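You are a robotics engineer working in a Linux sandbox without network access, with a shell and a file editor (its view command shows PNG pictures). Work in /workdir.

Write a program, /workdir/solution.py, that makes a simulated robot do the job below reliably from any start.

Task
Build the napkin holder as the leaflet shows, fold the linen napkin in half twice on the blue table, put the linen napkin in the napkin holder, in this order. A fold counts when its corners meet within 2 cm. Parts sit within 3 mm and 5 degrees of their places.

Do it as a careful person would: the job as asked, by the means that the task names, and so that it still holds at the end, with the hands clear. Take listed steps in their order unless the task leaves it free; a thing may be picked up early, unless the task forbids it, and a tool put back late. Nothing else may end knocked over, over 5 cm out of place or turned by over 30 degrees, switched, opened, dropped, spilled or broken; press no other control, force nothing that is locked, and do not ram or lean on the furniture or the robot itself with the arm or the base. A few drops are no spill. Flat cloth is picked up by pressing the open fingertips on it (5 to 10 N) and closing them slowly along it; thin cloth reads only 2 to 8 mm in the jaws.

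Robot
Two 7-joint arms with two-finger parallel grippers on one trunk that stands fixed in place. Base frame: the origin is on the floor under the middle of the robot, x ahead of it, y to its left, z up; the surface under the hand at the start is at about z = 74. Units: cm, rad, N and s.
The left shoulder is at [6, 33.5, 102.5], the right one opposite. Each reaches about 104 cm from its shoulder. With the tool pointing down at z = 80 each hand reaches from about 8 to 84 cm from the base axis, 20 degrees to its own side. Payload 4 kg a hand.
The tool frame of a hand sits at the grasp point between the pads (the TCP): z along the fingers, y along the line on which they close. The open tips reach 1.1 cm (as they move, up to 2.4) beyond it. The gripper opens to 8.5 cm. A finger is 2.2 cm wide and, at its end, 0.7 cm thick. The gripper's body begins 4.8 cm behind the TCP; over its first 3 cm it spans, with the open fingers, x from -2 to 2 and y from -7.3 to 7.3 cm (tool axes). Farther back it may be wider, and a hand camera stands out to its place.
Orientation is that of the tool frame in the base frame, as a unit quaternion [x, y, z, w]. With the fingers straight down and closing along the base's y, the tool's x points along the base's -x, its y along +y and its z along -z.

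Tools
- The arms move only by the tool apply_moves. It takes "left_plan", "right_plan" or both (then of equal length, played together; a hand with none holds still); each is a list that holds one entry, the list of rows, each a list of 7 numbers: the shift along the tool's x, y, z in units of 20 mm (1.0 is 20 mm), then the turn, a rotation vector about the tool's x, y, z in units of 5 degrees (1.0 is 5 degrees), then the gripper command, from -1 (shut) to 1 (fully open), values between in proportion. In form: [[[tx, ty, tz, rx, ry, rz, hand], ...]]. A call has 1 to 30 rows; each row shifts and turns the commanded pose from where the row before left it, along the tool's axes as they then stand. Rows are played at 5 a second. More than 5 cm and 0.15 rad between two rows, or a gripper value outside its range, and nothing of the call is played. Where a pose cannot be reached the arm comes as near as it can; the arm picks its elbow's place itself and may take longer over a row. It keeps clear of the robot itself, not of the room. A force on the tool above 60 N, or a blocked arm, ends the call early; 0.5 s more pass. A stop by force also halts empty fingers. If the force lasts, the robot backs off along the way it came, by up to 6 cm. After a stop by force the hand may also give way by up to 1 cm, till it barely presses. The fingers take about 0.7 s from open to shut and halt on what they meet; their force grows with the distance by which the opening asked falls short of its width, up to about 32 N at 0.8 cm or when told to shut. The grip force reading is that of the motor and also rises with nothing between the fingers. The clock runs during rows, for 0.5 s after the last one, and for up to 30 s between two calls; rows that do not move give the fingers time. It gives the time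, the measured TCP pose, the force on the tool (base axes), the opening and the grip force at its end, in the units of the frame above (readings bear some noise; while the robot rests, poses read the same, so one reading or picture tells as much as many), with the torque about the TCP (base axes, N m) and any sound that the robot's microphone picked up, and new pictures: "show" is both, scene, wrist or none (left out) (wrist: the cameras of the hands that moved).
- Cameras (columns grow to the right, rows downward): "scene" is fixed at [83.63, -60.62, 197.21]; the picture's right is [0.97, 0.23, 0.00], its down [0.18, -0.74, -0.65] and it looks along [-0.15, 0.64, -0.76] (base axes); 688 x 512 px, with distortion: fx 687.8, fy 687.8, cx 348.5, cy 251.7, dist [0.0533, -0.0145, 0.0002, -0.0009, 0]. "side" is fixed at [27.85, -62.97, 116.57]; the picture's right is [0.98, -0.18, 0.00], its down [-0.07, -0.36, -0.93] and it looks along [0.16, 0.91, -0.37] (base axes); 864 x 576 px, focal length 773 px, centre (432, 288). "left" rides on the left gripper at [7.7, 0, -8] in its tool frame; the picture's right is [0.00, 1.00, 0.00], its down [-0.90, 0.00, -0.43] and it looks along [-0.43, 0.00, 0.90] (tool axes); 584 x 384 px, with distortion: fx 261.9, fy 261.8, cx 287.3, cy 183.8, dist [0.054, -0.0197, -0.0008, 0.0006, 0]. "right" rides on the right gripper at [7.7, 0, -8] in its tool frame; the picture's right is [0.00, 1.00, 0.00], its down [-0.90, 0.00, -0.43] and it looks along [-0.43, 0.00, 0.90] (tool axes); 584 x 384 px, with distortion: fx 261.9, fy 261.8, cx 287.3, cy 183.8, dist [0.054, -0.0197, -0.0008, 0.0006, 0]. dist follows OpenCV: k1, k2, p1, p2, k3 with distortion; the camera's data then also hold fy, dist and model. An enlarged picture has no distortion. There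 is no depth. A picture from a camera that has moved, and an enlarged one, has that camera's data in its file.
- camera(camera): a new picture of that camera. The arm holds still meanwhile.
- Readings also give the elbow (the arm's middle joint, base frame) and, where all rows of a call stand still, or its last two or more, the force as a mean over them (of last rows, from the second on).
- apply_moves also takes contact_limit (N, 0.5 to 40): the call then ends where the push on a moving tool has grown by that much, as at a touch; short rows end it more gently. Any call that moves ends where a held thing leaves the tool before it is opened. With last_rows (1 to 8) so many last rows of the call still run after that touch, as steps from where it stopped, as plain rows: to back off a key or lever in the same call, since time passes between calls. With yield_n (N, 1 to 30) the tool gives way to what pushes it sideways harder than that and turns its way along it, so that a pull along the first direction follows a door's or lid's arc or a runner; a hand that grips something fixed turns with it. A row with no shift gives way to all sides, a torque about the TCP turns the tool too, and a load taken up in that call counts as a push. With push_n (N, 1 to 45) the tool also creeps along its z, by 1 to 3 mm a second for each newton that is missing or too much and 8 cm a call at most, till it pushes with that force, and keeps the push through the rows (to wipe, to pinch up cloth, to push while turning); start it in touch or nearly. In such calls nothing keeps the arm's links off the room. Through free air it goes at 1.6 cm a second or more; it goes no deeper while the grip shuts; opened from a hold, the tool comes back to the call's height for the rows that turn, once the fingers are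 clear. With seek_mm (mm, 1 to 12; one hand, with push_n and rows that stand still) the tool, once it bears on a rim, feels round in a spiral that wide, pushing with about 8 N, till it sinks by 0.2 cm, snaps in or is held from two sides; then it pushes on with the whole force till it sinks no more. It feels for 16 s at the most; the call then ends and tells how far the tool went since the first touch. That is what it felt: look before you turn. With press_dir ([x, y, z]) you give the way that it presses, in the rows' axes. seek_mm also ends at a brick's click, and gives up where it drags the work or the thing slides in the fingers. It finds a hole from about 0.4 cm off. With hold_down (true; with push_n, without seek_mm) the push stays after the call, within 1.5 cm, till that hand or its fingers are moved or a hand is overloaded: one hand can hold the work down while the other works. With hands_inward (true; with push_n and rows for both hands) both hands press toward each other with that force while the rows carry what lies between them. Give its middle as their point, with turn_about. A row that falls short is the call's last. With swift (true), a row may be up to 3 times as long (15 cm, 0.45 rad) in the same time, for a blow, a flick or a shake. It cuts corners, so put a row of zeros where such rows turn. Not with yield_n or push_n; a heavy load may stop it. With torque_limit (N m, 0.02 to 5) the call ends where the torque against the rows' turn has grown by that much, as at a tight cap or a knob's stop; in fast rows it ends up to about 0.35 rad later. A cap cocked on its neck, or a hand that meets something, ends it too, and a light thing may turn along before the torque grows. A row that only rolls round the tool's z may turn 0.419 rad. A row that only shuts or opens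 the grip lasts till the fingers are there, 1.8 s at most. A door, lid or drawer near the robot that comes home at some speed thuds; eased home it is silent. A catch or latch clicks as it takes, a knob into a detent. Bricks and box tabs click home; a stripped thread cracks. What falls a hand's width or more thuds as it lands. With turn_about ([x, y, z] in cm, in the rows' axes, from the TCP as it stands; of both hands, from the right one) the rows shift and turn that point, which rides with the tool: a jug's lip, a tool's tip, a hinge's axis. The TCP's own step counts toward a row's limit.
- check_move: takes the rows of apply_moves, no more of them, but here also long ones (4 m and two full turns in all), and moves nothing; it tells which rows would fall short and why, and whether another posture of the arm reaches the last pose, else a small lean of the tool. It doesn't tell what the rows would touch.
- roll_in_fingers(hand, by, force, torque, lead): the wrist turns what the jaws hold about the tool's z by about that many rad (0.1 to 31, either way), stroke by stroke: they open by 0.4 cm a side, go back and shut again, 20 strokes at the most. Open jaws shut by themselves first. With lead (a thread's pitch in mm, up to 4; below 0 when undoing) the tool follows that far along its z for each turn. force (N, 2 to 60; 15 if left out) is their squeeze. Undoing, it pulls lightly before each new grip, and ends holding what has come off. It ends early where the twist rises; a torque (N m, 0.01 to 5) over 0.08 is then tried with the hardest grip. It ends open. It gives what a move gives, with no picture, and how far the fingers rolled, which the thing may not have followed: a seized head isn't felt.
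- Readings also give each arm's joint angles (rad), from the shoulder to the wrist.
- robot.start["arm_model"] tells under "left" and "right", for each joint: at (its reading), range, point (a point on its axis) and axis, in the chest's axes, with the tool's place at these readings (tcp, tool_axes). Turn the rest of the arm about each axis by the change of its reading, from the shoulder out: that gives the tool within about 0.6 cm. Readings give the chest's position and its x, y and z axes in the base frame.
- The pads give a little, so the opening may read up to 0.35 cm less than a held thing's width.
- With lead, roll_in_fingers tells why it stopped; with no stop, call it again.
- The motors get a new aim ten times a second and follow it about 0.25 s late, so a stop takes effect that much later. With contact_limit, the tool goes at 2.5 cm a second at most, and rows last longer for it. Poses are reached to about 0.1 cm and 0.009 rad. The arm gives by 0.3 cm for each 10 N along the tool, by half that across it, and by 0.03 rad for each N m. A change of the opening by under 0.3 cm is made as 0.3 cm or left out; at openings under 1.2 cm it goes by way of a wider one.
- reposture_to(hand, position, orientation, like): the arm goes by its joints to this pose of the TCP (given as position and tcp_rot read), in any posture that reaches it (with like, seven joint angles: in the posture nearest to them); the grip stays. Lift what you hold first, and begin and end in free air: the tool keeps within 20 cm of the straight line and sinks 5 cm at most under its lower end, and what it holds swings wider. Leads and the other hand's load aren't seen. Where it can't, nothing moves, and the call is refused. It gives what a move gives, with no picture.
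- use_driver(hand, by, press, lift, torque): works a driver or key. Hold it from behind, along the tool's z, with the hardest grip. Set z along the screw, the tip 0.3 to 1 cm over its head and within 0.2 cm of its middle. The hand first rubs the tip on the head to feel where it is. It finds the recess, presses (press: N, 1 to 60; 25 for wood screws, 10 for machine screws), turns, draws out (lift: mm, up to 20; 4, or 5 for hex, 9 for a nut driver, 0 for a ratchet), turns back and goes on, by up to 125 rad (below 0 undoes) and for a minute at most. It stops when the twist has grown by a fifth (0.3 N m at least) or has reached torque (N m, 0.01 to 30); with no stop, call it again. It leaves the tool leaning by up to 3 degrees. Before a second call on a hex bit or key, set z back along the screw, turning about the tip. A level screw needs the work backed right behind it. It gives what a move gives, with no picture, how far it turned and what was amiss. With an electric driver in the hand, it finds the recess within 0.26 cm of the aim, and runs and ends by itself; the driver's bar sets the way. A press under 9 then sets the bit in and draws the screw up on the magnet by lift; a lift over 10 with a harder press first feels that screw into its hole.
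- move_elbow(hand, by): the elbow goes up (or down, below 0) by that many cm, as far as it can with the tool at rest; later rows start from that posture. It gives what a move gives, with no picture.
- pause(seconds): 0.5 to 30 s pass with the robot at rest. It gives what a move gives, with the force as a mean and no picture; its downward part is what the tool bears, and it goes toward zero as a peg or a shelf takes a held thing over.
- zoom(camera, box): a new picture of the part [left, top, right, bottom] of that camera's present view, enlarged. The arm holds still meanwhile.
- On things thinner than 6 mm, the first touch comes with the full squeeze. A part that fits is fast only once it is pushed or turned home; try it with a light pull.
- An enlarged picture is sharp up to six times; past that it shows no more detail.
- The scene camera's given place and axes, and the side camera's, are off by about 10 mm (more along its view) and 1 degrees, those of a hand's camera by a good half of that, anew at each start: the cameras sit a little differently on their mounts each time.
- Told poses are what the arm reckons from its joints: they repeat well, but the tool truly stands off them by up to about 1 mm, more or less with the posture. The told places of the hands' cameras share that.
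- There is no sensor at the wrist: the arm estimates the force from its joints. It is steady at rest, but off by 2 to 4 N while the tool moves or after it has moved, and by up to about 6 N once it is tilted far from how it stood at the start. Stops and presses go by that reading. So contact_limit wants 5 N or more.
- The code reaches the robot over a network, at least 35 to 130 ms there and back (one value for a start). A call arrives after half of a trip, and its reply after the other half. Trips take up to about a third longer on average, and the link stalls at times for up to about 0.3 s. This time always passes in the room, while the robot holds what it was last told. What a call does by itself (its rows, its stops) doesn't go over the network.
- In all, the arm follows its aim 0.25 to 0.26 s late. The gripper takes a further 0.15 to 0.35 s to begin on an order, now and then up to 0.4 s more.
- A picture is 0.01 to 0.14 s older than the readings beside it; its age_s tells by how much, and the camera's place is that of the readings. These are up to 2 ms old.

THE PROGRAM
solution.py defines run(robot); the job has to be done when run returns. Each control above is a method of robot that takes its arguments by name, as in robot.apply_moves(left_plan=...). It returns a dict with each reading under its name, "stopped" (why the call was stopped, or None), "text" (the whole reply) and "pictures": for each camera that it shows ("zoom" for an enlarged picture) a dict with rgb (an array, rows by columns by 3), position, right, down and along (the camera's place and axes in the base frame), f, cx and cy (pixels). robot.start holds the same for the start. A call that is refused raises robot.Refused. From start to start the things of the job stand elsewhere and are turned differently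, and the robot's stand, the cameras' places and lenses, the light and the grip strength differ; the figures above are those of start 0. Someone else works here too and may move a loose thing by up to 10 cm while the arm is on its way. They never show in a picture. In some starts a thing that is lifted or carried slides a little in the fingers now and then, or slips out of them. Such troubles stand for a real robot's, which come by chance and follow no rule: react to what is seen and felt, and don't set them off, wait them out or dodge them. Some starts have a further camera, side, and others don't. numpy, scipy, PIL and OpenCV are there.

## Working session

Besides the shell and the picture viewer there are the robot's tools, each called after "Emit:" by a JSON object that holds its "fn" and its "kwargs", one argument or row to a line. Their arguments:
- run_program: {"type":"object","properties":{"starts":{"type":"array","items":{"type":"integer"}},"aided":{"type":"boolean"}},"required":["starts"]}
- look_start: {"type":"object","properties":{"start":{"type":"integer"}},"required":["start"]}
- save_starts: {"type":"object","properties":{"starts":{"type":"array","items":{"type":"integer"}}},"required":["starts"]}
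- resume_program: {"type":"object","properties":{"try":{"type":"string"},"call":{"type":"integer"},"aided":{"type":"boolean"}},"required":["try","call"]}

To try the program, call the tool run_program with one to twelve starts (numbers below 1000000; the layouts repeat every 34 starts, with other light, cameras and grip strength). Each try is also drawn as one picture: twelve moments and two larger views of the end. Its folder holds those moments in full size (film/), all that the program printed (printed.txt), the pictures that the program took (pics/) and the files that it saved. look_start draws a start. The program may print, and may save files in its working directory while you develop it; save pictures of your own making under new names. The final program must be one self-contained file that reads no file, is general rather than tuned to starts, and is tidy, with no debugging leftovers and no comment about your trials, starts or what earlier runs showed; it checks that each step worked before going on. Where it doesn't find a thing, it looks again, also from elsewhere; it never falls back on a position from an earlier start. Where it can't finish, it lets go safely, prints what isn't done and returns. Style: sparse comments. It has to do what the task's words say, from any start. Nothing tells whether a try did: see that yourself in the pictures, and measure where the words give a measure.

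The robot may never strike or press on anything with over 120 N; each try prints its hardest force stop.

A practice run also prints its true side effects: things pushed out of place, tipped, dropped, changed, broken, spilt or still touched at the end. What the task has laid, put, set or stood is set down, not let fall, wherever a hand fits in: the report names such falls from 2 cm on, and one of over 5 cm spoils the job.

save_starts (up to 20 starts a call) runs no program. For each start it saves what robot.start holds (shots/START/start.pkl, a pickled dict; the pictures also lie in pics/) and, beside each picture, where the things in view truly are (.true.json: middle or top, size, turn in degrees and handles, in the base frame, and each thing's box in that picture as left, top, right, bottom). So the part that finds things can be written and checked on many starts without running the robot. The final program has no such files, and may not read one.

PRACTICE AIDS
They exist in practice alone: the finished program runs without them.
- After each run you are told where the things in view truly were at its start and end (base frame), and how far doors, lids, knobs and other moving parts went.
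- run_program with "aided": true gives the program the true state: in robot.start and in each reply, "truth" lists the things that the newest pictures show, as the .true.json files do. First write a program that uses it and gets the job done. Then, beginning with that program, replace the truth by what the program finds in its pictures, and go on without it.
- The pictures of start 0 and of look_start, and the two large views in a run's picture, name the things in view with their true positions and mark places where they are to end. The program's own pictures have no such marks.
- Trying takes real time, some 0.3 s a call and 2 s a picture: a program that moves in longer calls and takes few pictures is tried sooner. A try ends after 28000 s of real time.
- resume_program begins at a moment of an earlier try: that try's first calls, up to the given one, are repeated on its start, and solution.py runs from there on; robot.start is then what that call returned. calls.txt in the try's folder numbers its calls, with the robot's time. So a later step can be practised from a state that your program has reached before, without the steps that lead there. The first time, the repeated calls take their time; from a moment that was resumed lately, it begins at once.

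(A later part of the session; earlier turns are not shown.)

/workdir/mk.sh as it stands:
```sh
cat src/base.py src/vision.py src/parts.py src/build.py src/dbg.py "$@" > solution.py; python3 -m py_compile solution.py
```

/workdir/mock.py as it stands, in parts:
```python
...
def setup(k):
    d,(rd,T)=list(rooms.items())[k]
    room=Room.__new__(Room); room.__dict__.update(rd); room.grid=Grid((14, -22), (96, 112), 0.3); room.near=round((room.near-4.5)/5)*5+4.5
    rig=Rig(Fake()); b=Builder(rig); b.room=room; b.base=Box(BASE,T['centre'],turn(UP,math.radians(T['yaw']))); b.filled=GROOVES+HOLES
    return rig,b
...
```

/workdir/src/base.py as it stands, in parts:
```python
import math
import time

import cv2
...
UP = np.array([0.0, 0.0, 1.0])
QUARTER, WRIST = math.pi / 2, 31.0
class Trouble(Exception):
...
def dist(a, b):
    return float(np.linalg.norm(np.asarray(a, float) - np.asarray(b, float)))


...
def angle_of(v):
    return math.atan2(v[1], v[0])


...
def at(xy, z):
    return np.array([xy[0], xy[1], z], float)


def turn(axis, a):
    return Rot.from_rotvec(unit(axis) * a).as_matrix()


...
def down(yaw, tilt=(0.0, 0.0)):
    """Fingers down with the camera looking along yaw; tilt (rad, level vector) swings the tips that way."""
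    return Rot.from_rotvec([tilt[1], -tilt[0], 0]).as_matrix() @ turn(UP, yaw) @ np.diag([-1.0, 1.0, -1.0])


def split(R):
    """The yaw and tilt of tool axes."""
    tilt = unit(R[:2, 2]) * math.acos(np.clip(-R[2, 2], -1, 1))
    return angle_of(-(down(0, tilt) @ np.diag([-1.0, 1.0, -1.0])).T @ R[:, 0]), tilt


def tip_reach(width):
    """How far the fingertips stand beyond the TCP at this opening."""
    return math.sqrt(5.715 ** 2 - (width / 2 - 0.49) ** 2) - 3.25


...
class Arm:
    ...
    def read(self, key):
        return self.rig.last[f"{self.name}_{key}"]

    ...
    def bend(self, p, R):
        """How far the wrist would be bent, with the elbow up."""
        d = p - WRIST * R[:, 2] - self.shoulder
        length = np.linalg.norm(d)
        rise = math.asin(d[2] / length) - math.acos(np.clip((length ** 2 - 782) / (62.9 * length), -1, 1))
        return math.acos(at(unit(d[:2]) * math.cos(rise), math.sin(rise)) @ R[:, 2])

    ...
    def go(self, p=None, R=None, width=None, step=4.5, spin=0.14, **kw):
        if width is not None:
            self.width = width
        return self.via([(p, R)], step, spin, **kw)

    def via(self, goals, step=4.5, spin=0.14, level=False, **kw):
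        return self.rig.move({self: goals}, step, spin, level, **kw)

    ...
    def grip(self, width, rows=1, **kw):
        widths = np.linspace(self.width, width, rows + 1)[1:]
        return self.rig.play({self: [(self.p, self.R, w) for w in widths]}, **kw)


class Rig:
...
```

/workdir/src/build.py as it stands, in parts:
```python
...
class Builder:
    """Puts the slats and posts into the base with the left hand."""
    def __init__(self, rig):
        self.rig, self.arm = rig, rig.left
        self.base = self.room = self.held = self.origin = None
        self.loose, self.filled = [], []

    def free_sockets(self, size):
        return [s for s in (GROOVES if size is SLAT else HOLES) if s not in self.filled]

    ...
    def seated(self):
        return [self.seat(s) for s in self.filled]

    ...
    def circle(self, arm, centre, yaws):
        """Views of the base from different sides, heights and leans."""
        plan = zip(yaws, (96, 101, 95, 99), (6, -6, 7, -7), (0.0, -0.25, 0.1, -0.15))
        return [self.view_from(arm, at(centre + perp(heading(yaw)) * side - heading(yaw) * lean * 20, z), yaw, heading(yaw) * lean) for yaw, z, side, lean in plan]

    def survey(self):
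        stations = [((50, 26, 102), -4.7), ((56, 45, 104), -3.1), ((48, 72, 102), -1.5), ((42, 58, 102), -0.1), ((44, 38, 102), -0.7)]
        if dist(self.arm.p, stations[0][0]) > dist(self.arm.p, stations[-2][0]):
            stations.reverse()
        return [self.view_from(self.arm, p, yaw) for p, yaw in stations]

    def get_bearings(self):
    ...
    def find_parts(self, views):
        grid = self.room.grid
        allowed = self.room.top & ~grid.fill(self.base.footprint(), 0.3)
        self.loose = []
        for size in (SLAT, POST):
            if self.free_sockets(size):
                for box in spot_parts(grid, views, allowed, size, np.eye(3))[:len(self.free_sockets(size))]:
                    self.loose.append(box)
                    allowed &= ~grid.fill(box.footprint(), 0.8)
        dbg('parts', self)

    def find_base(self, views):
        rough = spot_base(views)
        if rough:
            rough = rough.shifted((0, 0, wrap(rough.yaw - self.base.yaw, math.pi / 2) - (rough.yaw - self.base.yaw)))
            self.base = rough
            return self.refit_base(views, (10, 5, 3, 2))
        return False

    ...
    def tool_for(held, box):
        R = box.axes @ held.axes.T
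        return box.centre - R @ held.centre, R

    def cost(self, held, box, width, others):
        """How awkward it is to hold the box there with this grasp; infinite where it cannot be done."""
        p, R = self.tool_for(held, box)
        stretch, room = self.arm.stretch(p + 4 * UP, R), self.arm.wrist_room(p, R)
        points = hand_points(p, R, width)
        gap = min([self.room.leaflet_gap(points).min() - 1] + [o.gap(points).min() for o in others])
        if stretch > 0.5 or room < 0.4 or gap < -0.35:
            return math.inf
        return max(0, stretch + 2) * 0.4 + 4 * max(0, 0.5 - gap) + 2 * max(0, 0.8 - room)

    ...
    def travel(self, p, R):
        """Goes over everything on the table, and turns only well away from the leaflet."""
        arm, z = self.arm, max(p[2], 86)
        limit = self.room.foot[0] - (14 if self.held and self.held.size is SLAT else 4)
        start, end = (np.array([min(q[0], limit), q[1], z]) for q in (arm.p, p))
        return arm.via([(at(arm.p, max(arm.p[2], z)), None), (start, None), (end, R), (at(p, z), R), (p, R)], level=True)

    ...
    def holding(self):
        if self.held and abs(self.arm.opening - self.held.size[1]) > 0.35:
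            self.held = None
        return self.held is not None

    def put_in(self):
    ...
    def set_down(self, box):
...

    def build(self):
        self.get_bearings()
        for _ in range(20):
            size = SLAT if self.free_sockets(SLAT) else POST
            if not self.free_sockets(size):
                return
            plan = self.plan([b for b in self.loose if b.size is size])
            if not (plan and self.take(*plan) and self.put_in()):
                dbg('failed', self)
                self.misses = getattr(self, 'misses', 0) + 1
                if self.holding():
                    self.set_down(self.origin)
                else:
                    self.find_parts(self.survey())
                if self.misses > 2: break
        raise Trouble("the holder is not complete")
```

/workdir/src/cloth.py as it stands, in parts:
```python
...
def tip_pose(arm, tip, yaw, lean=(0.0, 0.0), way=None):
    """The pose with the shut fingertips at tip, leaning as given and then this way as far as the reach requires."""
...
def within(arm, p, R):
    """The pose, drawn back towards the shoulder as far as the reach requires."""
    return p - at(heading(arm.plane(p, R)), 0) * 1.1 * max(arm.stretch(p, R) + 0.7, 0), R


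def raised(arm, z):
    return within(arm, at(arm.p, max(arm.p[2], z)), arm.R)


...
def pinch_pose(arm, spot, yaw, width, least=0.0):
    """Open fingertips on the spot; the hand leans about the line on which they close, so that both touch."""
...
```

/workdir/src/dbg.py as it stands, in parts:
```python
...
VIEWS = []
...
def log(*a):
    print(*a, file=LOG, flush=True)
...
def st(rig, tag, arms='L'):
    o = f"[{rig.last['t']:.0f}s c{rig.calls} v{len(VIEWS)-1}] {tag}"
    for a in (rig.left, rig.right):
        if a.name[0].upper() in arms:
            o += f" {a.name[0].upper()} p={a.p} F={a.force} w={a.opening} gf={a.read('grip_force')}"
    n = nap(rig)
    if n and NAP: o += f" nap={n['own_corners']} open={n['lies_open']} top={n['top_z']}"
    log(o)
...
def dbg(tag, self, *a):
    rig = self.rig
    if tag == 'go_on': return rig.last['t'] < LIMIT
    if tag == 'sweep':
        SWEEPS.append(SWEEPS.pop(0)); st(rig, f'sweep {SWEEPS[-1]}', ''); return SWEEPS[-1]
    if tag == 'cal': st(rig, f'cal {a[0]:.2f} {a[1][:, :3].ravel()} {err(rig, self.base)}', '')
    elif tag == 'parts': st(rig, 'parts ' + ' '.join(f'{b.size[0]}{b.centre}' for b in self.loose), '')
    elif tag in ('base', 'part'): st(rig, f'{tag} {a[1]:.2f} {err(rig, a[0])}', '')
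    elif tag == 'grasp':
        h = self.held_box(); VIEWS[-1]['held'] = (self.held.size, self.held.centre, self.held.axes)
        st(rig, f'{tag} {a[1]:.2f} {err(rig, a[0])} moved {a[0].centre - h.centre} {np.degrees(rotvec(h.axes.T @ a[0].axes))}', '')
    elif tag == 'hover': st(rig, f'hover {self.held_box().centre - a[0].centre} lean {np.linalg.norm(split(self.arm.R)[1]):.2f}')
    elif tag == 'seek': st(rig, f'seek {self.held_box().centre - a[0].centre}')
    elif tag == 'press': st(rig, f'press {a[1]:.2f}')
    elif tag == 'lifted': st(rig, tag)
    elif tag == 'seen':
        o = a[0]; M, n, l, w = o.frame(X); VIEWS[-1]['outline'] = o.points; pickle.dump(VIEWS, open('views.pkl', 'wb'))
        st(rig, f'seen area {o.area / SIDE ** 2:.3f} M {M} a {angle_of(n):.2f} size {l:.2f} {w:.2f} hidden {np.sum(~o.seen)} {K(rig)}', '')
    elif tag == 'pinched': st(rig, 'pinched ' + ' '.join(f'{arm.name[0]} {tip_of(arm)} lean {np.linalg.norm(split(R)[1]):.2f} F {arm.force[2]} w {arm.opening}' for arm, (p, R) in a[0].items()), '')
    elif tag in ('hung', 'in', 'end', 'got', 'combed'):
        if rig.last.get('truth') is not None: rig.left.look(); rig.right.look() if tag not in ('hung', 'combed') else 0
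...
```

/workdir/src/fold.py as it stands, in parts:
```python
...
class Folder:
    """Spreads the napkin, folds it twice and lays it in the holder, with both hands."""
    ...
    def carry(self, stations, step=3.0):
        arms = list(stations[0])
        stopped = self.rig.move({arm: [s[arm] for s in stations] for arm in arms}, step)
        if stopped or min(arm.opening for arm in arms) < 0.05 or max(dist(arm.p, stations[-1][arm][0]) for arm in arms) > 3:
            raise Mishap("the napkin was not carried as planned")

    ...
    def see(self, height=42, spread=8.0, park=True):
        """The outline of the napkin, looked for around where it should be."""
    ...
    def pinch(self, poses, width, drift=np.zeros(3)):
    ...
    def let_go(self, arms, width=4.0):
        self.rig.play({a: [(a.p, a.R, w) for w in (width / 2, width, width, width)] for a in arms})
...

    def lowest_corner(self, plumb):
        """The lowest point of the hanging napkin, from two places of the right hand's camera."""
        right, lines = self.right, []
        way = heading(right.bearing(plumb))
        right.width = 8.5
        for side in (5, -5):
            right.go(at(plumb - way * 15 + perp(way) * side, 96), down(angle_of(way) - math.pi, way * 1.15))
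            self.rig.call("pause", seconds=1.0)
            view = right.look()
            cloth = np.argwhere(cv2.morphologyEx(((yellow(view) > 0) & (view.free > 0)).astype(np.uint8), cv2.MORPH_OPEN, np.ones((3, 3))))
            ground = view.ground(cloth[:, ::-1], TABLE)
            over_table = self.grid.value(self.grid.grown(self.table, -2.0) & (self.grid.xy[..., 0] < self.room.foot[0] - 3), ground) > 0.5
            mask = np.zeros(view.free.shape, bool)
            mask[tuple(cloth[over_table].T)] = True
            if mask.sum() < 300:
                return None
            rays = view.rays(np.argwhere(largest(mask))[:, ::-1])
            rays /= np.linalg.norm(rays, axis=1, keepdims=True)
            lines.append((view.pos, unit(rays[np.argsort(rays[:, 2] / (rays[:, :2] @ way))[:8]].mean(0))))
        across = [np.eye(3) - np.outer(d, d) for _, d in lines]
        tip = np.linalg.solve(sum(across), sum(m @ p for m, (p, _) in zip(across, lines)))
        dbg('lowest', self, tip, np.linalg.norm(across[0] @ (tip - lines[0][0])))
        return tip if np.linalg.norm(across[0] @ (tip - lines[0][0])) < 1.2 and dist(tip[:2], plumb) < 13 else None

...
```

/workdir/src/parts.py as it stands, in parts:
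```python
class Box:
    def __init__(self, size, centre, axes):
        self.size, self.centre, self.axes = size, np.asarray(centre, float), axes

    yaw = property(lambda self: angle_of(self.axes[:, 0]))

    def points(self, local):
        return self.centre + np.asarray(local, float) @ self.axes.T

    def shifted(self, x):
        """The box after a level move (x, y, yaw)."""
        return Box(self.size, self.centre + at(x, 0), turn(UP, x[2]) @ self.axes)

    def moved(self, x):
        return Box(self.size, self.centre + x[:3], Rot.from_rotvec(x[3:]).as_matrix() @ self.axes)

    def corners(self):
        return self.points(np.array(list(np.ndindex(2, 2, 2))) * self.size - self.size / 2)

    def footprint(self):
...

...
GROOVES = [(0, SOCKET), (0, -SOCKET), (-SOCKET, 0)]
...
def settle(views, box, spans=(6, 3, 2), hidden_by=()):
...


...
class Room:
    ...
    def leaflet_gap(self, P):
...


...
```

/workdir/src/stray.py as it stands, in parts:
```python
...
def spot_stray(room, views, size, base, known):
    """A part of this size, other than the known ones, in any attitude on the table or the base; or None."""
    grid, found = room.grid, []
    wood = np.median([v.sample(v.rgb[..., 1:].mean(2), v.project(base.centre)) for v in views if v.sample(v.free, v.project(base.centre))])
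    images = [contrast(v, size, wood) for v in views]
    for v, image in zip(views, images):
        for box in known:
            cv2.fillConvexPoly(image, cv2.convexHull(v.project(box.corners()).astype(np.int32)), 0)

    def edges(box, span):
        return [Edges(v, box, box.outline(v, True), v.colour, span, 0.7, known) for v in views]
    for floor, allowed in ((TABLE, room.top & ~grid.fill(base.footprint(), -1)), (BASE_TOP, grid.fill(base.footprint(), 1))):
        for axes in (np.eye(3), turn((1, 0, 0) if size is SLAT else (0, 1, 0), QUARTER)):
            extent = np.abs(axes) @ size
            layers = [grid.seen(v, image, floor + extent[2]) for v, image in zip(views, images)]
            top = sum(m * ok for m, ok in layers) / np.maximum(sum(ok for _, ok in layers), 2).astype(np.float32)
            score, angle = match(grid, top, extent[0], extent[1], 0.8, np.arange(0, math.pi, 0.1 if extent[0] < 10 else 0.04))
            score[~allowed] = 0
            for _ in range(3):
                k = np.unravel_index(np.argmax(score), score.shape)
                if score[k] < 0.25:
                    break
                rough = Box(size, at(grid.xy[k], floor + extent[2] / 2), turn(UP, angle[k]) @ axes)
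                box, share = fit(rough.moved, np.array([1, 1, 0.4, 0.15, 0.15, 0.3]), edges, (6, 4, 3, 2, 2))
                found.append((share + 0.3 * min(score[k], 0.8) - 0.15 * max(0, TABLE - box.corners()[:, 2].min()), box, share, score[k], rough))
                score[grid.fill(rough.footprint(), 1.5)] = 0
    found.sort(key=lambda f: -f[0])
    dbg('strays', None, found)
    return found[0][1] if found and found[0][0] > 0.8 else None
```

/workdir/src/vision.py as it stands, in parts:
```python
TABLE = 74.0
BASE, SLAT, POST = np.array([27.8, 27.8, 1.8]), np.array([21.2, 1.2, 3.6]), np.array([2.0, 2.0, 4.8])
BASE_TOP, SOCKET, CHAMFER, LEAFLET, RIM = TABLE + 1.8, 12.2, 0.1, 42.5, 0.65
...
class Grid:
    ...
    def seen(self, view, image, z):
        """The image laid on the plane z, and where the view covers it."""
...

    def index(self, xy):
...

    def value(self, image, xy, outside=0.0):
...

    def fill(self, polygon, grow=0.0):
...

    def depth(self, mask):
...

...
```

```bash
cd /workdir; cp -r src src_bak_059; python3 - <<'EOF'
s=open('/workdir/src/base.py').read()
s=s.replace("import math\nimport time\n","import itertools\nimport math\nimport time\n")
open('/workdir/src/base.py','w').write(s)

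s=open('/workdir/src/stray.py').read()
s=s.replace("found[0][0] > 0.8 else","found[0][0] > 0.87 else")
open('/workdir/src/stray.py','w').write(s)

s=open('/workdir/src/parts.py').read()
s=s.replace('''    yaw = property(lambda self: angle_of(self.axes[:, 0]))
''','''    yaw = property(lambda self: angle_of(self.axes[:, 0]))
    up = property(lambda self: int(np.argmax(np.abs(self.axes[2]))))
''')
s=s.replace('''    def corners(self):
        return self.points(np.array''','''    def resting(self, floor):
        """The box laid level on its lowest face, at this height."""
        v = self.axes[:, self.up] * np.sign(self.axes[2, self.up])
        return Box(self.size, at(self.centre, floor + self.size[self.up] / 2), turn(np.cross(v, UP), math.acos(min(v[2], 1))) @ self.axes)

    def spine(self):
        return self.points(np.linspace(-0.5, 0.5, 15)[:, None] * self.size * (self.size == self.size.max()))

    def corners(self):
        return self.points(np.array''')
open('/workdir/src/parts.py','w').write(s)

s=open('/workdir/src/build.py').read()
s=s.replace('''        gap = min([self.room.leaflet_gap(points).min() - 1] + [o.gap(points).min() for o in others])
        if stretch > 0.5 or room < 0.4 or gap < -0.35:
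            return math.inf
''','''        body = points[np.linalg.norm(points - p, axis=1) > 7]
        gap = min([self.room.leaflet_gap(points).min() - 1, body[:, 2].min() - TABLE - 1.5] + [o.gap(points).min() for o in others])
        if not -41 < stretch < 0.5 or room < 0.4 or gap < -0.35 or self.arm.bend(p, R) > 1.95 or p[0] - WRIST * R[0, 2] < 15:
            return math.inf
''')
s=s.replace('''        self.loose = []
        for size in (SLAT, POST):''','''        blue = np.any([(m < -0.5) & ok for m, ok in (grid.seen(v, v.thing, TABLE) for v in views)], 0)
        self.loose, self.open = [], grid.depth(allowed & blue)
        for size in (SLAT, POST):''')
s=s.replace("self.base = self.room = self.held = self.origin = None","self.base = self.room = self.held = self.origin = self.open = None")
old=s[s.index("    def build(self):"):]
s=s.replace(old,'''    def build(self):
        self.get_bearings()
        for _ in range(22):
            size = SLAT if self.free_sockets(SLAT) else POST
            if not self.free_sockets(size):
                return
            plan = self.plan([b for b in self.loose if b.size is size])
            taken = plan and self.take(*plan)
            if not (taken and self.put_in()):
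                dbg('failed', self)
                if self.holding():
                    self.set_down(self.origin)
                self.recover(size, plan[0] if plan and not taken else None)
        raise Trouble("the holder is not complete")

    def recover(self, size, missed):
        """Looks at everything again, and brings out a part that has fallen, stands awkwardly or is hidden."""
        views = self.survey() + self.circle(self.arm, self.base.centre[:2], (-4.7, -3.6, -2.4, -1.4))
        self.find_base(views[-4:])
        self.find_parts(views)
        ours, known = [b for b in self.loose if b.size is size], self.loose + self.seated()
        stray = spot_stray(self.room, views, size, self.base, known) if len(ours) < len(self.free_sockets(size)) else None
        awkward = [b for b in ours if missed and dist(b.centre, missed.centre) < 1] if self.plan(ours) else ours
        if stray:
            Rescuer(self).rescue(stray, views)
        elif awkward:
            self.loose.remove(awkward[0])
            Rescuer(self).rescue(awkward[0], views)
        elif not ours:
            Folder(self.rig, self.room, self.base, known).move_aside()
            self.find_parts(self.survey())


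def grip_height(height, lean):
    """Where a fingertip that leans by this much takes a thing of this height."""
    return max(min(height - 1.55, 0.7 * height), 0.25 + 1.1 * math.sin(lean))


class Rescuer:
    """Stands a fallen part up on a free spot of the table, a quarter turn at a time; a slat goes by way of its end."""

    def __init__(self, builder):
        self.builder, self.arm, self.room = builder, builder.arm, builder.room
        self.others = builder.loose + builder.seated() + [builder.base]

    def grasps(self, box, tip_over):
        """The cost, the grasp, the opening and the part's axes afterwards for each way to take it, the best first."""
        out, height = [], box.size[box.up]
        for across, along in itertools.permutations({0, 1, 2} - {box.up}):
            width, length = box.size[across], box.size[along]
            if width > 5 or tip_over and length < 3:
                continue
            leans = (0, 0.3) if not tip_over else (0.67, 0.8, 0.9) if box.size is POST else (1.1, 1.25) if height > 20 else (0.35, 0.5)
            for sense, flip, lean, lift, play in itertools.product((1, -1), (0, math.pi), leans, (0, 0.5), (3.6, 2.4, 1.2)):
                way = box.axes[:, along] * sense
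                R = down(angle_of(way) + flip, way[:2] * lean)
                axes = turn(np.cross(UP, way), QUARTER * tip_over) @ box.axes
                for shift in [length / 2 - grip_height(length, QUARTER - lean)] if tip_over else (0, length / 7, length / 4):
                    p = box.centre + way * shift + UP * (grip_height(height, lean) + lift - height / 2) - R[:, 2] * tip_reach(width)
                    held = Box(box.size, R.T @ (box.centre - p), R.T @ box.axes)
                    cost = self.builder.cost(held, box, width + play, self.others) + 3 * lift - 0.5 * play + 0.2 * width
                    out.append((cost + (0 if tip_over else 2 * lean + 4 * shift / length), held, width + play, axes))
        return sorted((g for g in out if g[0] < math.inf), key=lambda g: g[0])

    def plan(self, box, tip_over):
        """A grasp and a free spot from which the part can be taken again."""
        builder, grid, options = self.builder, self.room.grid, []
        spots = grid.xy[::15, ::15].reshape(-1, 2)
        spots = spots[(spots[:, 0] < self.room.foot[0] - 11) & (np.abs(np.linalg.norm(spots - self.arm.shoulder[:2], axis=1) - 45) < 13)]
        for take, held, opening, axes in self.grasps(box, tip_over)[:10]:
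            for xy, yaw in itertools.product(spots[np.argsort(-grid.value(builder.open, spots))[:20]], np.arange(12) * math.pi / 6):
                goal = Box(box.size, at(xy, 0), turn(UP, yaw) @ axes).resting(TABLE)
                space = grid.value(builder.open, goal.spine()).min()
                if space > 2.5:
                    cost = take + builder.cost(held, goal, opening, self.others) + 0.5 * max(0, 7 - space) + 0.02 * dist(xy, box.centre[:2])
                    options.append((cost, held, opening, goal))
        for cost, held, opening, goal in sorted(options, key=lambda o: o[0])[:60]:
            if cost < math.inf and (builder.plan([goal]) if goal.up == 2 else self.grasps(goal, True)):
                return held, opening, goal
        return None

    def ferry(self, p, R, z):
        """Travels high, and with the hand upright meanwhile."""
        arm = self.arm
        arm.via([raised(arm, z), within(arm, at(arm.p, z), down(split(arm.R)[0]))], level=True)
        self.builder.travel(*within(arm, at(p, z), down(split(R)[0])))
        arm.via([within(arm, at(p, z), R), (p, R)], level=True)
        return dist(arm.p, p) < 0.6

    def move(self, box, tip_over, held, opening, goal):
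        """Takes the part and sets it down at the goal; gives the goal if that worked."""
        builder, arm = self.builder, self.arm
        p, R = builder.tool_for(held, box)
        z = 103 if tip_over and box.size is SLAT else 91
        dbg('shift', builder, tip_over, box.centre, goal.centre, opening, split(R), split(builder.tool_for(held, goal)[1]))
        arm.width = opening
        if not self.ferry(p - R[:, 2] * 7, R, z):
            return None
        arm.go(p - R[:, 2] * 3, R)
        if arm.go(p, R, step=0.6, contact_limit=8):
            arm.go(arm.p + UP * 0.25)
        arm.grip(0, rows=5)
        arm.grip(0)
        dbg('lifted', builder)
        width = arm.opening
        if width > 0.8:
            builder.held = Box(box.size, R.T @ (box.centre - arm.p), R.T @ box.axes)
            p, R = builder.tool_for(builder.held, goal)
            self.ferry(p + UP * 4.5, R, z)
            if arm.opening > 0.8:
                arm.go(p + UP * (1 if tip_over else 2.5), R, step=2)
                arm.go(p - UP * 1.5, R, step=0.3, contact_limit=8)
        done = abs(arm.opening - np.abs(held.axes[1]) @ box.size) < 0.35
        dbg('lifted', builder)
        builder.held = None
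        arm.grip(min(max(width, 1.2) + 2.4, 8.5), rows=6)
        arm.go(arm.p - arm.R[:, 2] * 8, step=2)
        arm.via([raised(arm, z), within(arm, at(arm.p, z), down(split(arm.R)[0]))])
        return goal if done else None

    def rescue(self, box, views):
        bottom = box.centre[2] - box.size[box.up] / 2
        on_table = bottom < TABLE + 0.8 and all(o.gap(box.resting(TABLE).spine()).min() > 0.5 for o in self.others)
        box = box.resting(TABLE if on_table else BASE_TOP if abs(bottom - BASE_TOP) < 0.7 else bottom)
        if on_table and box.up != 2:
            box = settle(views, box, (3, 2), self.others[:-1])[0]
        for _ in range(3):
            plan = on_table and box.up != 2 and self.plan(box, True)
            tip_over, plan = bool(plan), plan or self.plan(box, False)
            box = plan and self.move(box, tip_over, *plan)
            if box and box.up == 2:
                self.builder.loose.append(box)
            if not box or box.up != 0 or not tip_over:
                return
''')
open('/workdir/src/build.py','w').write(s)

s=open('/workdir/src/fold.py').read()
s=s.replace('''    def lowest_corner(self, plumb):''','''    def move_aside(self):
        """Lifts the crumpled napkin off whatever it covers, and lays it down farther to the left."""
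        left = self.left
        outline = self.see(park=False)
        spot = at(outline.centre + Y * 2, TABLE)
        goal = np.array([self.near + 17, spot[1] + (7 if spot[1] < 86 else -18), TABLE])
        try:
            self.pinch({left: pinch_pose(left, spot, -QUARTER, 5)}, 5)
            self.carry([{left: tip_pose(left, tip, -QUARTER)} for tip in (spot + (0, 2, 14), goal + (0, 2, 14), goal + UP * 3)], 2)
        except Mishap as mishap:
            print("Moving the napkin aside:", mishap)
        self.let_go([left], 6)

    def lowest_corner(self, plumb):''')
open('/workdir/src/fold.py','w').write(s)

s=open('/workdir/src/dbg.py').read()
s=s.replace('''    rig = self.rig
    if tag == 'go_on\'''','''    if tag == 'strays':
        for t, b, sh, sc, r in a[0][:3]: log(f'   stray {t:.2f} {sh:.2f} {sc:.2f}', b.centre, b.axes[2])
        return
    rig = self.rig
    if tag == 'go_on\'''')
s=s.replace('''    elif tag == 'parts': st(rig, 'parts ' + ' '.join(f'{b.size[0]}{b.centre}' for b in self.loose), '')
''','''    elif tag == 'parts':
        st(rig, 'parts ' + ' '.join(f'{b.size[0]}{b.centre}' for b in self.loose), '')
        T = {tuple(t['centre']): t for w in VIEWS[-9:] for t in w['truth'] or [] if t['name'] in ('side slat', 'corner post') and 'centre' in t}
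        for t in T.values():
            if all(dist(t['centre'], b.centre) > 0.5 for b in self.loose + self.seated()): log('   TRUE', t['name'], t['centre'], t['yaw'], t['tilt'])
        VIEWS[-1]['state'] = dict(base=self.base.__dict__, known=[b.__dict__ for b in self.loose + self.seated()], filled=list(self.filled)); pickle.dump(VIEWS, open('views.pkl', 'wb'))
''')
open('/workdir/src/dbg.py','w').write(s)
EOF
echo 'cat src/base.py src/vision.py src/parts.py src/stray.py src/build.py src/cloth.py src/fold.py src/dbg.py "$@" > solution.py; python3 -m py_compile solution.py' > mk.sh
cat mock.py | head -40; cat undef.py | head -30
```

```text
import sys,pickle,os
os.makedirs('/tmp/mock',exist_ok=True); src=open('solution.py').read(); rooms=pickle.load(open('rooms.pkl','rb')); os.chdir('/tmp/mock')
exec(src)
VERBOSE=False
class Fake:
    def __init__(s):
        s.start={'t':0,'text':'','stopped':None}
        for n,p in (('left',[41,45,109]),('right',[37,0,107])):
            s.start.update({n+'_position':p,n+'_tcp_rot':Rot.from_matrix(down(-2)).as_quat(),n+'_ft_force':[0,0,0],n+'_gripper_width':8.5,n+'_grip_force':0,n+'_joint angles':[0]*7})
        s.s=dict(s.start); s.least=0.3
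    def apply_moves(s,**kw):
        for n in ('left','right'):
            if n+'_plan' in kw:
                rows=kw[n+'_plan'][0]; assert 1<=len(rows)<=30
                p=np.array(s.s[n+'_position'],float); R=Rot.from_quat(s.s[n+'_tcp_rot']).as_matrix()
                for r in rows:
                    r=np.array(r); assert np.linalg.norm(r[:3])*2<=5.001 and np.linalg.norm(r[3:6])*math.radians(5)<=0.1501,r
                    p=p+R@r[:3]*2; R=R@Rot.from_rotvec(r[3:6]*math.radians(5)).as_matrix()
                s.s.update({n+'_position':p,n+'_tcp_rot':Rot.from_matrix(R).as_quat(),n+'_gripper_width':max((r[6]+1)*4.25,s.least)})
                a=Arm(None,n); s.s[n+'_joint angles']=[0]*6+[(a.unwound(p,R)-a.plane(p,R)+math.pi)*a.roll_sign]
        s.s['t']+=len(rows)*0.2+0.6
        if 'right_position' in s.s:
            g=apart(*[(np.array(s.s[n+'_position'],float),Rot.from_quat(s.s[n+'_tcp_rot']).as_matrix()) for n in ('left','right')])
            if g<1 and VERBOSE: print('apart',round(g,1),[x.name+':'+str(x.lineno) for x in traceback.extract_stack()[-7:-4]])
        return dict(s.s)
    def pause(s,seconds): return dict(s.s)
def setup(k):
    d,(rd,T)=list(rooms.items())[k]
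    room=Room.__new__(Room); room.__dict__.update(rd); room.grid=Grid((14, -22), (96, 112), 0.3); room.near=round((room.near-4.5)/5)*5+4.5
    rig=Rig(Fake()); b=Builder(rig); b.room=room; b.base=Box(BASE,T['centre'],turn(UP,math.radians(T['yaw']))); b.filled=GROOVES+HOLES
    return rig,b
def rect(f,c,l,w):
    return Outline(f.grid,f.grid.fill(np.array(c)+np.array([(-l,-w),(l,-w),(l,w),(-l,w)])/2),f.table|True)
Arm.look=lambda s:None
import ast,builtins,sys,re
src=open('solution.py').read(); t=ast.parse(src)
names={n.id for n in ast.walk(t) if isinstance(n,ast.Name) and isinstance(n.ctx,ast.Store)}|{n.name for n in ast.walk(t) if isinstance(n,(ast.FunctionDef,ast.ClassDef))}|{a.arg for n in ast.walk(t) if isinstance(n,ast.arguments) for a in n.args+n.kwonlyargs+([n.vararg] if n.vararg else [])+([n.kwarg] if n.kwarg else [])}|{(a.asname or a.name) for n in ast.walk(t) if isinstance(n,(ast.Import,ast.ImportFrom)) for a in n.names}|{n.name for n in ast.walk(t) if isinstance(n,ast.ExceptHandler)}
print('undefined',{n.id for n in ast.walk(t) if isinstance(n,ast.Name) and n.id not in names and not hasattr(builtins,n.id)})
attrs={n.attr for n in ast.walk(t) if isinstance(n,ast.Attribute) and isinstance(n.ctx,ast.Store)}|names
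print('self.?',{n.attr for n in ast.walk(t) if isinstance(n,ast.Attribute) and isinstance(n.value,ast.Name) and n.value.id in('self','outline','arm','rig','grid','view','left','right','room') and n.attr not in attrs})
defs=[n.name for n in ast.walk(t) if isinstance(n,(ast.FunctionDef,ast.ClassDef))]
print('unused',[d for d in defs if len(re.findall(r'\b'+d+r'\b',src))<2])
```

```bash
cd /workdir; cat > exp.py <<'EOF'

RNG = None
DROPS = []
_travel = Builder.travel
def travel(self, p, R):
    caller = traceback.extract_stack()[-2].name
    if caller != 'put_in' or not DROPS or DROPS[0] != len(self.filled): return _travel(self, p, R)
    DROPS.pop(0); rig, arm = self.rig, self.arm; play = rig.play
    def cut(paths, **kw):
        ps = paths[arm]; near = [k for k, x in enumerate(ps) if dist(x[0][:2], self.base.centre[:2]) < 21]
        k = int(RNG.choice(near if RNG.random() < 0.5 and near else len(ps)))
        ps = ps[:k] + [(a, b, self.held.size[1] + 1.6) for a, b, _ in (ps[k:] + [ps[-1]] * 4)[:4]]
        log('DROP', self.held.size[0], k, len(paths[arm]), ps[-1][0]); return play({arm: ps}, **kw)
    rig.play = cut; _travel(self, p, R); del rig.play
    arm.grip(0)
Builder.travel = travel
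def run(robot):
    global RNG
    rig = Rig(robot); RNG = np.random.default_rng(int(time.time() * 1000) % 100000)
    DROPS[:] = sorted([*RNG.choice(3, 2, replace=False), 3 + RNG.choice(4)]); log('drops', DROPS, time.ctime())
    _go = Builder.recover
    def recover(self, *a):
        if rig.last['t'] > 620: raise Trouble('time')
        _go(self, *a)
    Builder.recover = recover
    try:
        b = Builder(rig); b.build()
    except Exception: log(traceback.format_exc())
    log('DONE', rig.last['t'], time.ctime())
EOF
sh mk.sh exp.py; python3 undef.py; cat > t15.py <<'EOF'
exec(open('mock.py').read())
dbg=lambda *a:None
for k in range(0,24,3):
    rig,b=setup(k); b.filled=GROOVES[:1]; grid=b.room.grid
    b.open=grid.depth(b.room.top&~grid.fill(b.base.footprint(),0.3)&(grid.xy[...,1]<68))
    rng=np.random.default_rng(k)
    for size,ax in ((SLAT,turn((1,0,0),QUARTER)),(POST,turn((0,1,0),QUARTER))):
      for on_base in (0,1):
        xy=b.base.centre[:2]+rng.uniform(-5,5,2) if on_base else np.array([b.room.near+rng.uniform(8,26),rng.uniform(46,60)])
        box=Box(size,at(xy,0),turn(UP,rng.uniform(0,6))@ax).resting(BASE_TOP if on_base else TABLE); r=Rescuer(b); t0=time.time(); o=f'{k} {size[0]} {on_base} {box.centre.round(0)}'
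        for _ in range(2):
            pl=r.plan(box,not on_base)
            if not pl: o+=' NONE'; break
            held,op,goal=pl; o+=f' | op {op:.1f} lean {np.linalg.norm(split(b.tool_for(held,box)[1])[1]):.2f} -> {goal.centre.round(1)} up {goal.up}'
            r.move(box,not on_base,*pl)
            box=goal
            if on_base or goal.up==2: break
        print(o,f'{time.time()-t0:.1f}s')
EOF
python3 t15.py
```

```text
undefined {'SWEEPS', 'LIMIT'}
self.? set()
unused ['make_room']
0 21.2 0 [54. 50. 75.] | op 7.2 lean 0.35 -> [54.5 50.  84.6] up 0 NONE 3.1s
0 21.2 1 [52.  9. 76.] | op 7.2 lean 0.00 -> [54.5 32.  74.6] up 1 0.6s
0 2.0 0 [53. 56. 75.] | op 5.6 lean 0.80 -> [54.5 54.5 76.4] up 2 0.6s
0 2.0 1 [61.  9. 77.] | op 5.6 lean 0.00 -> [59. 32. 75.] up 0 0.6s
3 21.2 0 [39. 49. 75.] | op 7.2 lean 0.50 -> [41.  45.5 84.6] up 0 NONE 3.3s
3 21.2 1 [50.  5. 76.] | op 7.2 lean 0.00 -> [50.  36.5 74.6] up 1 0.5s
3 2.0 0 [46. 48. 75.] | op 5.6 lean 0.80 -> [45.5 50.  76.4] up 2 0.6s
3 2.0 1 [46.  8. 77.] | op 5.6 lean 0.00 -> [50.  36.5 75. ] up 0 0.6s
6 21.2 0 [52. 51. 75.] | op 7.2 lean 0.35 -> [50.  50.  84.6] up 0 NONE 2.9s
6 21.2 1 [51. 13. 76.] | op 7.2 lean 0.00 -> [54.5 36.5 74.6] up 1 0.5s
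6 2.0 0 [55. 51. 75.] | op 5.6 lean 0.80 -> [54.5 50.  76.4] up 2 0.6s
6 2.0 1 [49.  3. 77.] | op 5.6 lean 0.00 -> [50.  36.5 75. ] up 0 0.6s
9 21.2 0 [58. 50. 75.] | op 7.2 lean 0.35 -> [59.  50.  84.6] up 0 | op 4.8 lean 1.10 -> [59.  50.  75.8] up 2 1.2s
9 21.2 1 [56.  6. 76.] | op 7.2 lean 0.00 -> [54.5 32.  74.6] up 1 0.6s
9 2.0 0 [58. 59. 75.] NONE 2.5s
9 2.0 1 [53.  3. 77.] | op 5.6 lean 0.00 -> [54.5 32.  75. ] up 0 0.6s
12 21.2 0 [47. 59. 75.] | op 7.2 lean 0.35 -> [50.  54.5 84.6] up 0 NONE 3.0s
12 21.2 1 [53.  5. 76.] | op 7.2 lean 0.00 -> [54.5 32.  74.6] up 1 0.5s
12 2.0 0 [55. 48. 75.] | op 5.6 lean 0.80 -> [54.5 45.5 76.4] up 2 1.0s
12 2.0 1 [60.  1. 77.] | op 5.6 lean 0.00 -> [59. 32. 75.] up 0 0.6s
15 21.2 0 [50. 57. 75.] NONE 1.1s
15 21.2 1 [45. 10. 76.] | op 7.2 lean 0.00 -> [50.  36.5 74.6] up 1 0.6s
15 2.0 0 [50. 51. 75.] | op 5.6 lean 0.80 -> [50.  50.  76.4] up 2 0.6s
15 2.0 1 [54. 12. 77.] | op 5.6 lean 0.00 -> [54.5 36.5 75. ] up 0 0.6s
18 21.2 0 [50. 56. 75.] | op 7.2 lean 0.35 -> [50.  54.5 84.6] up 0 NONE 3.1s
18 21.2 1 [50. 15. 76.] | op 7.2 lean 0.00 -> [59.  36.5 74.6] up 1 0.5s
18 2.0 0 [54. 54. 75.] | op 5.6 lean 0.80 -> [54.5 54.5 76.4] up 2 0.6s
18 2.0 1 [50.  9. 77.] | op 5.6 lean 0.00 -> [59.  36.5 75. ] up 0 0.6s
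21 21.2 0 [57. 54. 75.] | op 7.2 lean 0.35 -> [54.5 54.5 84.6] up 0 | op 4.8 lean 1.10 -> [54.5 54.5 75.8] up 2 1.2s
21 21.2 1 [49.  5. 76.] | op 7.2 lean 0.00 -> [54.5 32.  74.6] up 1 0.6s
21 2.0 0 [50. 48. 75.] NONE 2.7s
21 2.0 1 [55.  0. 77.] | op 5.6 lean 0.00 -> [54.5 32.  75. ] up 0 0.7s
```

```bash
cd /workdir; python3 - <<'EOF'
s=open('/workdir/src/parts.py').read()
s=s.replace('''    def spine(self):''','''    def upright(self):
        return Box(self.size, self.centre, turn(UP, self.yaw))

    def spine(self):''')
open('/workdir/src/parts.py','w').write(s)
s=open('/workdir/src/build.py').read()
s=s.replace("builder.plan([goal]) if","builder.plan([goal.upright()]) if").replace("self.builder.loose.append(box)","self.builder.loose.append(box.upright())")
open('/workdir/src/build.py','w').write(s)
s=open('/workdir/t15.py').read()
s=s.replace("for k in range(0,24,3):","for k in list(range(24))*2:").replace("rng=np.random.default_rng(k)","rng=np.random.default_rng()").replace("        print(o,","        if 'NONE' in o: print(o,round(box.yaw,2),len(r.grasps(box,not on_base)),round(b.room.foot[0]),")
open('/workdir/t15.py','w').write(s)
EOF
sh mk.sh exp.py; python3 t15.py
```

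```text
5 2.0 0 [52. 57. 75.] NONE -2.8 6 79 0.3s
9 2.0 0 [53. 52. 75.] NONE -2.82 0 79 0.0s
16 21.2 0 [43. 48. 75.] NONE -1.7 48 73 1.1s
22 21.2 0 [42. 48. 75.] NONE -0.84 48 68 1.1s
23 2.0 0 [54. 55. 75.] NONE -2.77 6 77 0.3s
7 21.2 0 [38. 53. 75.] NONE 1.47 48 68 1.0s
8 21.2 0 [48. 52. 75.] NONE 1.45 48 79 1.0s
11 2.0 0 [54. 57. 75.] NONE -2.53 6 76 0.3s
16 21.2 0 [44. 54. 75.] NONE -2.17 24 73 1.1s
17 21.2 0 [45. 49. 75.] NONE 1.91 48 79 1.0s
22 21.2 0 [41. 51. 75.] NONE -1.4 48 68 1.0s
```

```bash
cd /workdir; python3 - <<'EOF'
s=open('/workdir/src/build.py').read()
s=s.replace('''for each way to take it, the best first."""
        out, height = [], box.size[box.up]''','''for the best way to take it at each lean."""
        best, height = {}, box.size[box.up]''')
s=s.replace('''                    out.append((cost + (0 if tip_over else 2 * lean + 4 * shift / length), held, width + play, axes))
        return sorted((g for g in out if g[0] < math.inf), key=lambda g: g[0])
''','''                    cost += 0 if tip_over else 2 * lean + 4 * shift / length
                    if cost < best.get((flip, lean), [math.inf])[0]:
                        best[flip, lean] = cost, held, width + play, axes
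        return list(best.values())
''')
s=s.replace("in self.grasps(box, tip_over)[:10]:","in self.grasps(box, tip_over):")
s=s.replace("if not -41 < stretch","if not -44 < stretch").replace("R[0, 2] < 15:","R[0, 2] < 13:")
s=s.replace("np.arange(12) * math.pi / 6):","np.arange(18) * math.pi / 9):")
open('/workdir/src/build.py','w').write(s)
EOF
sh mk.sh exp.py; python3 t15.py
```

```text
17 2.0 0 [50. 59. 75.] NONE -2.45 1 79 0.1s
```

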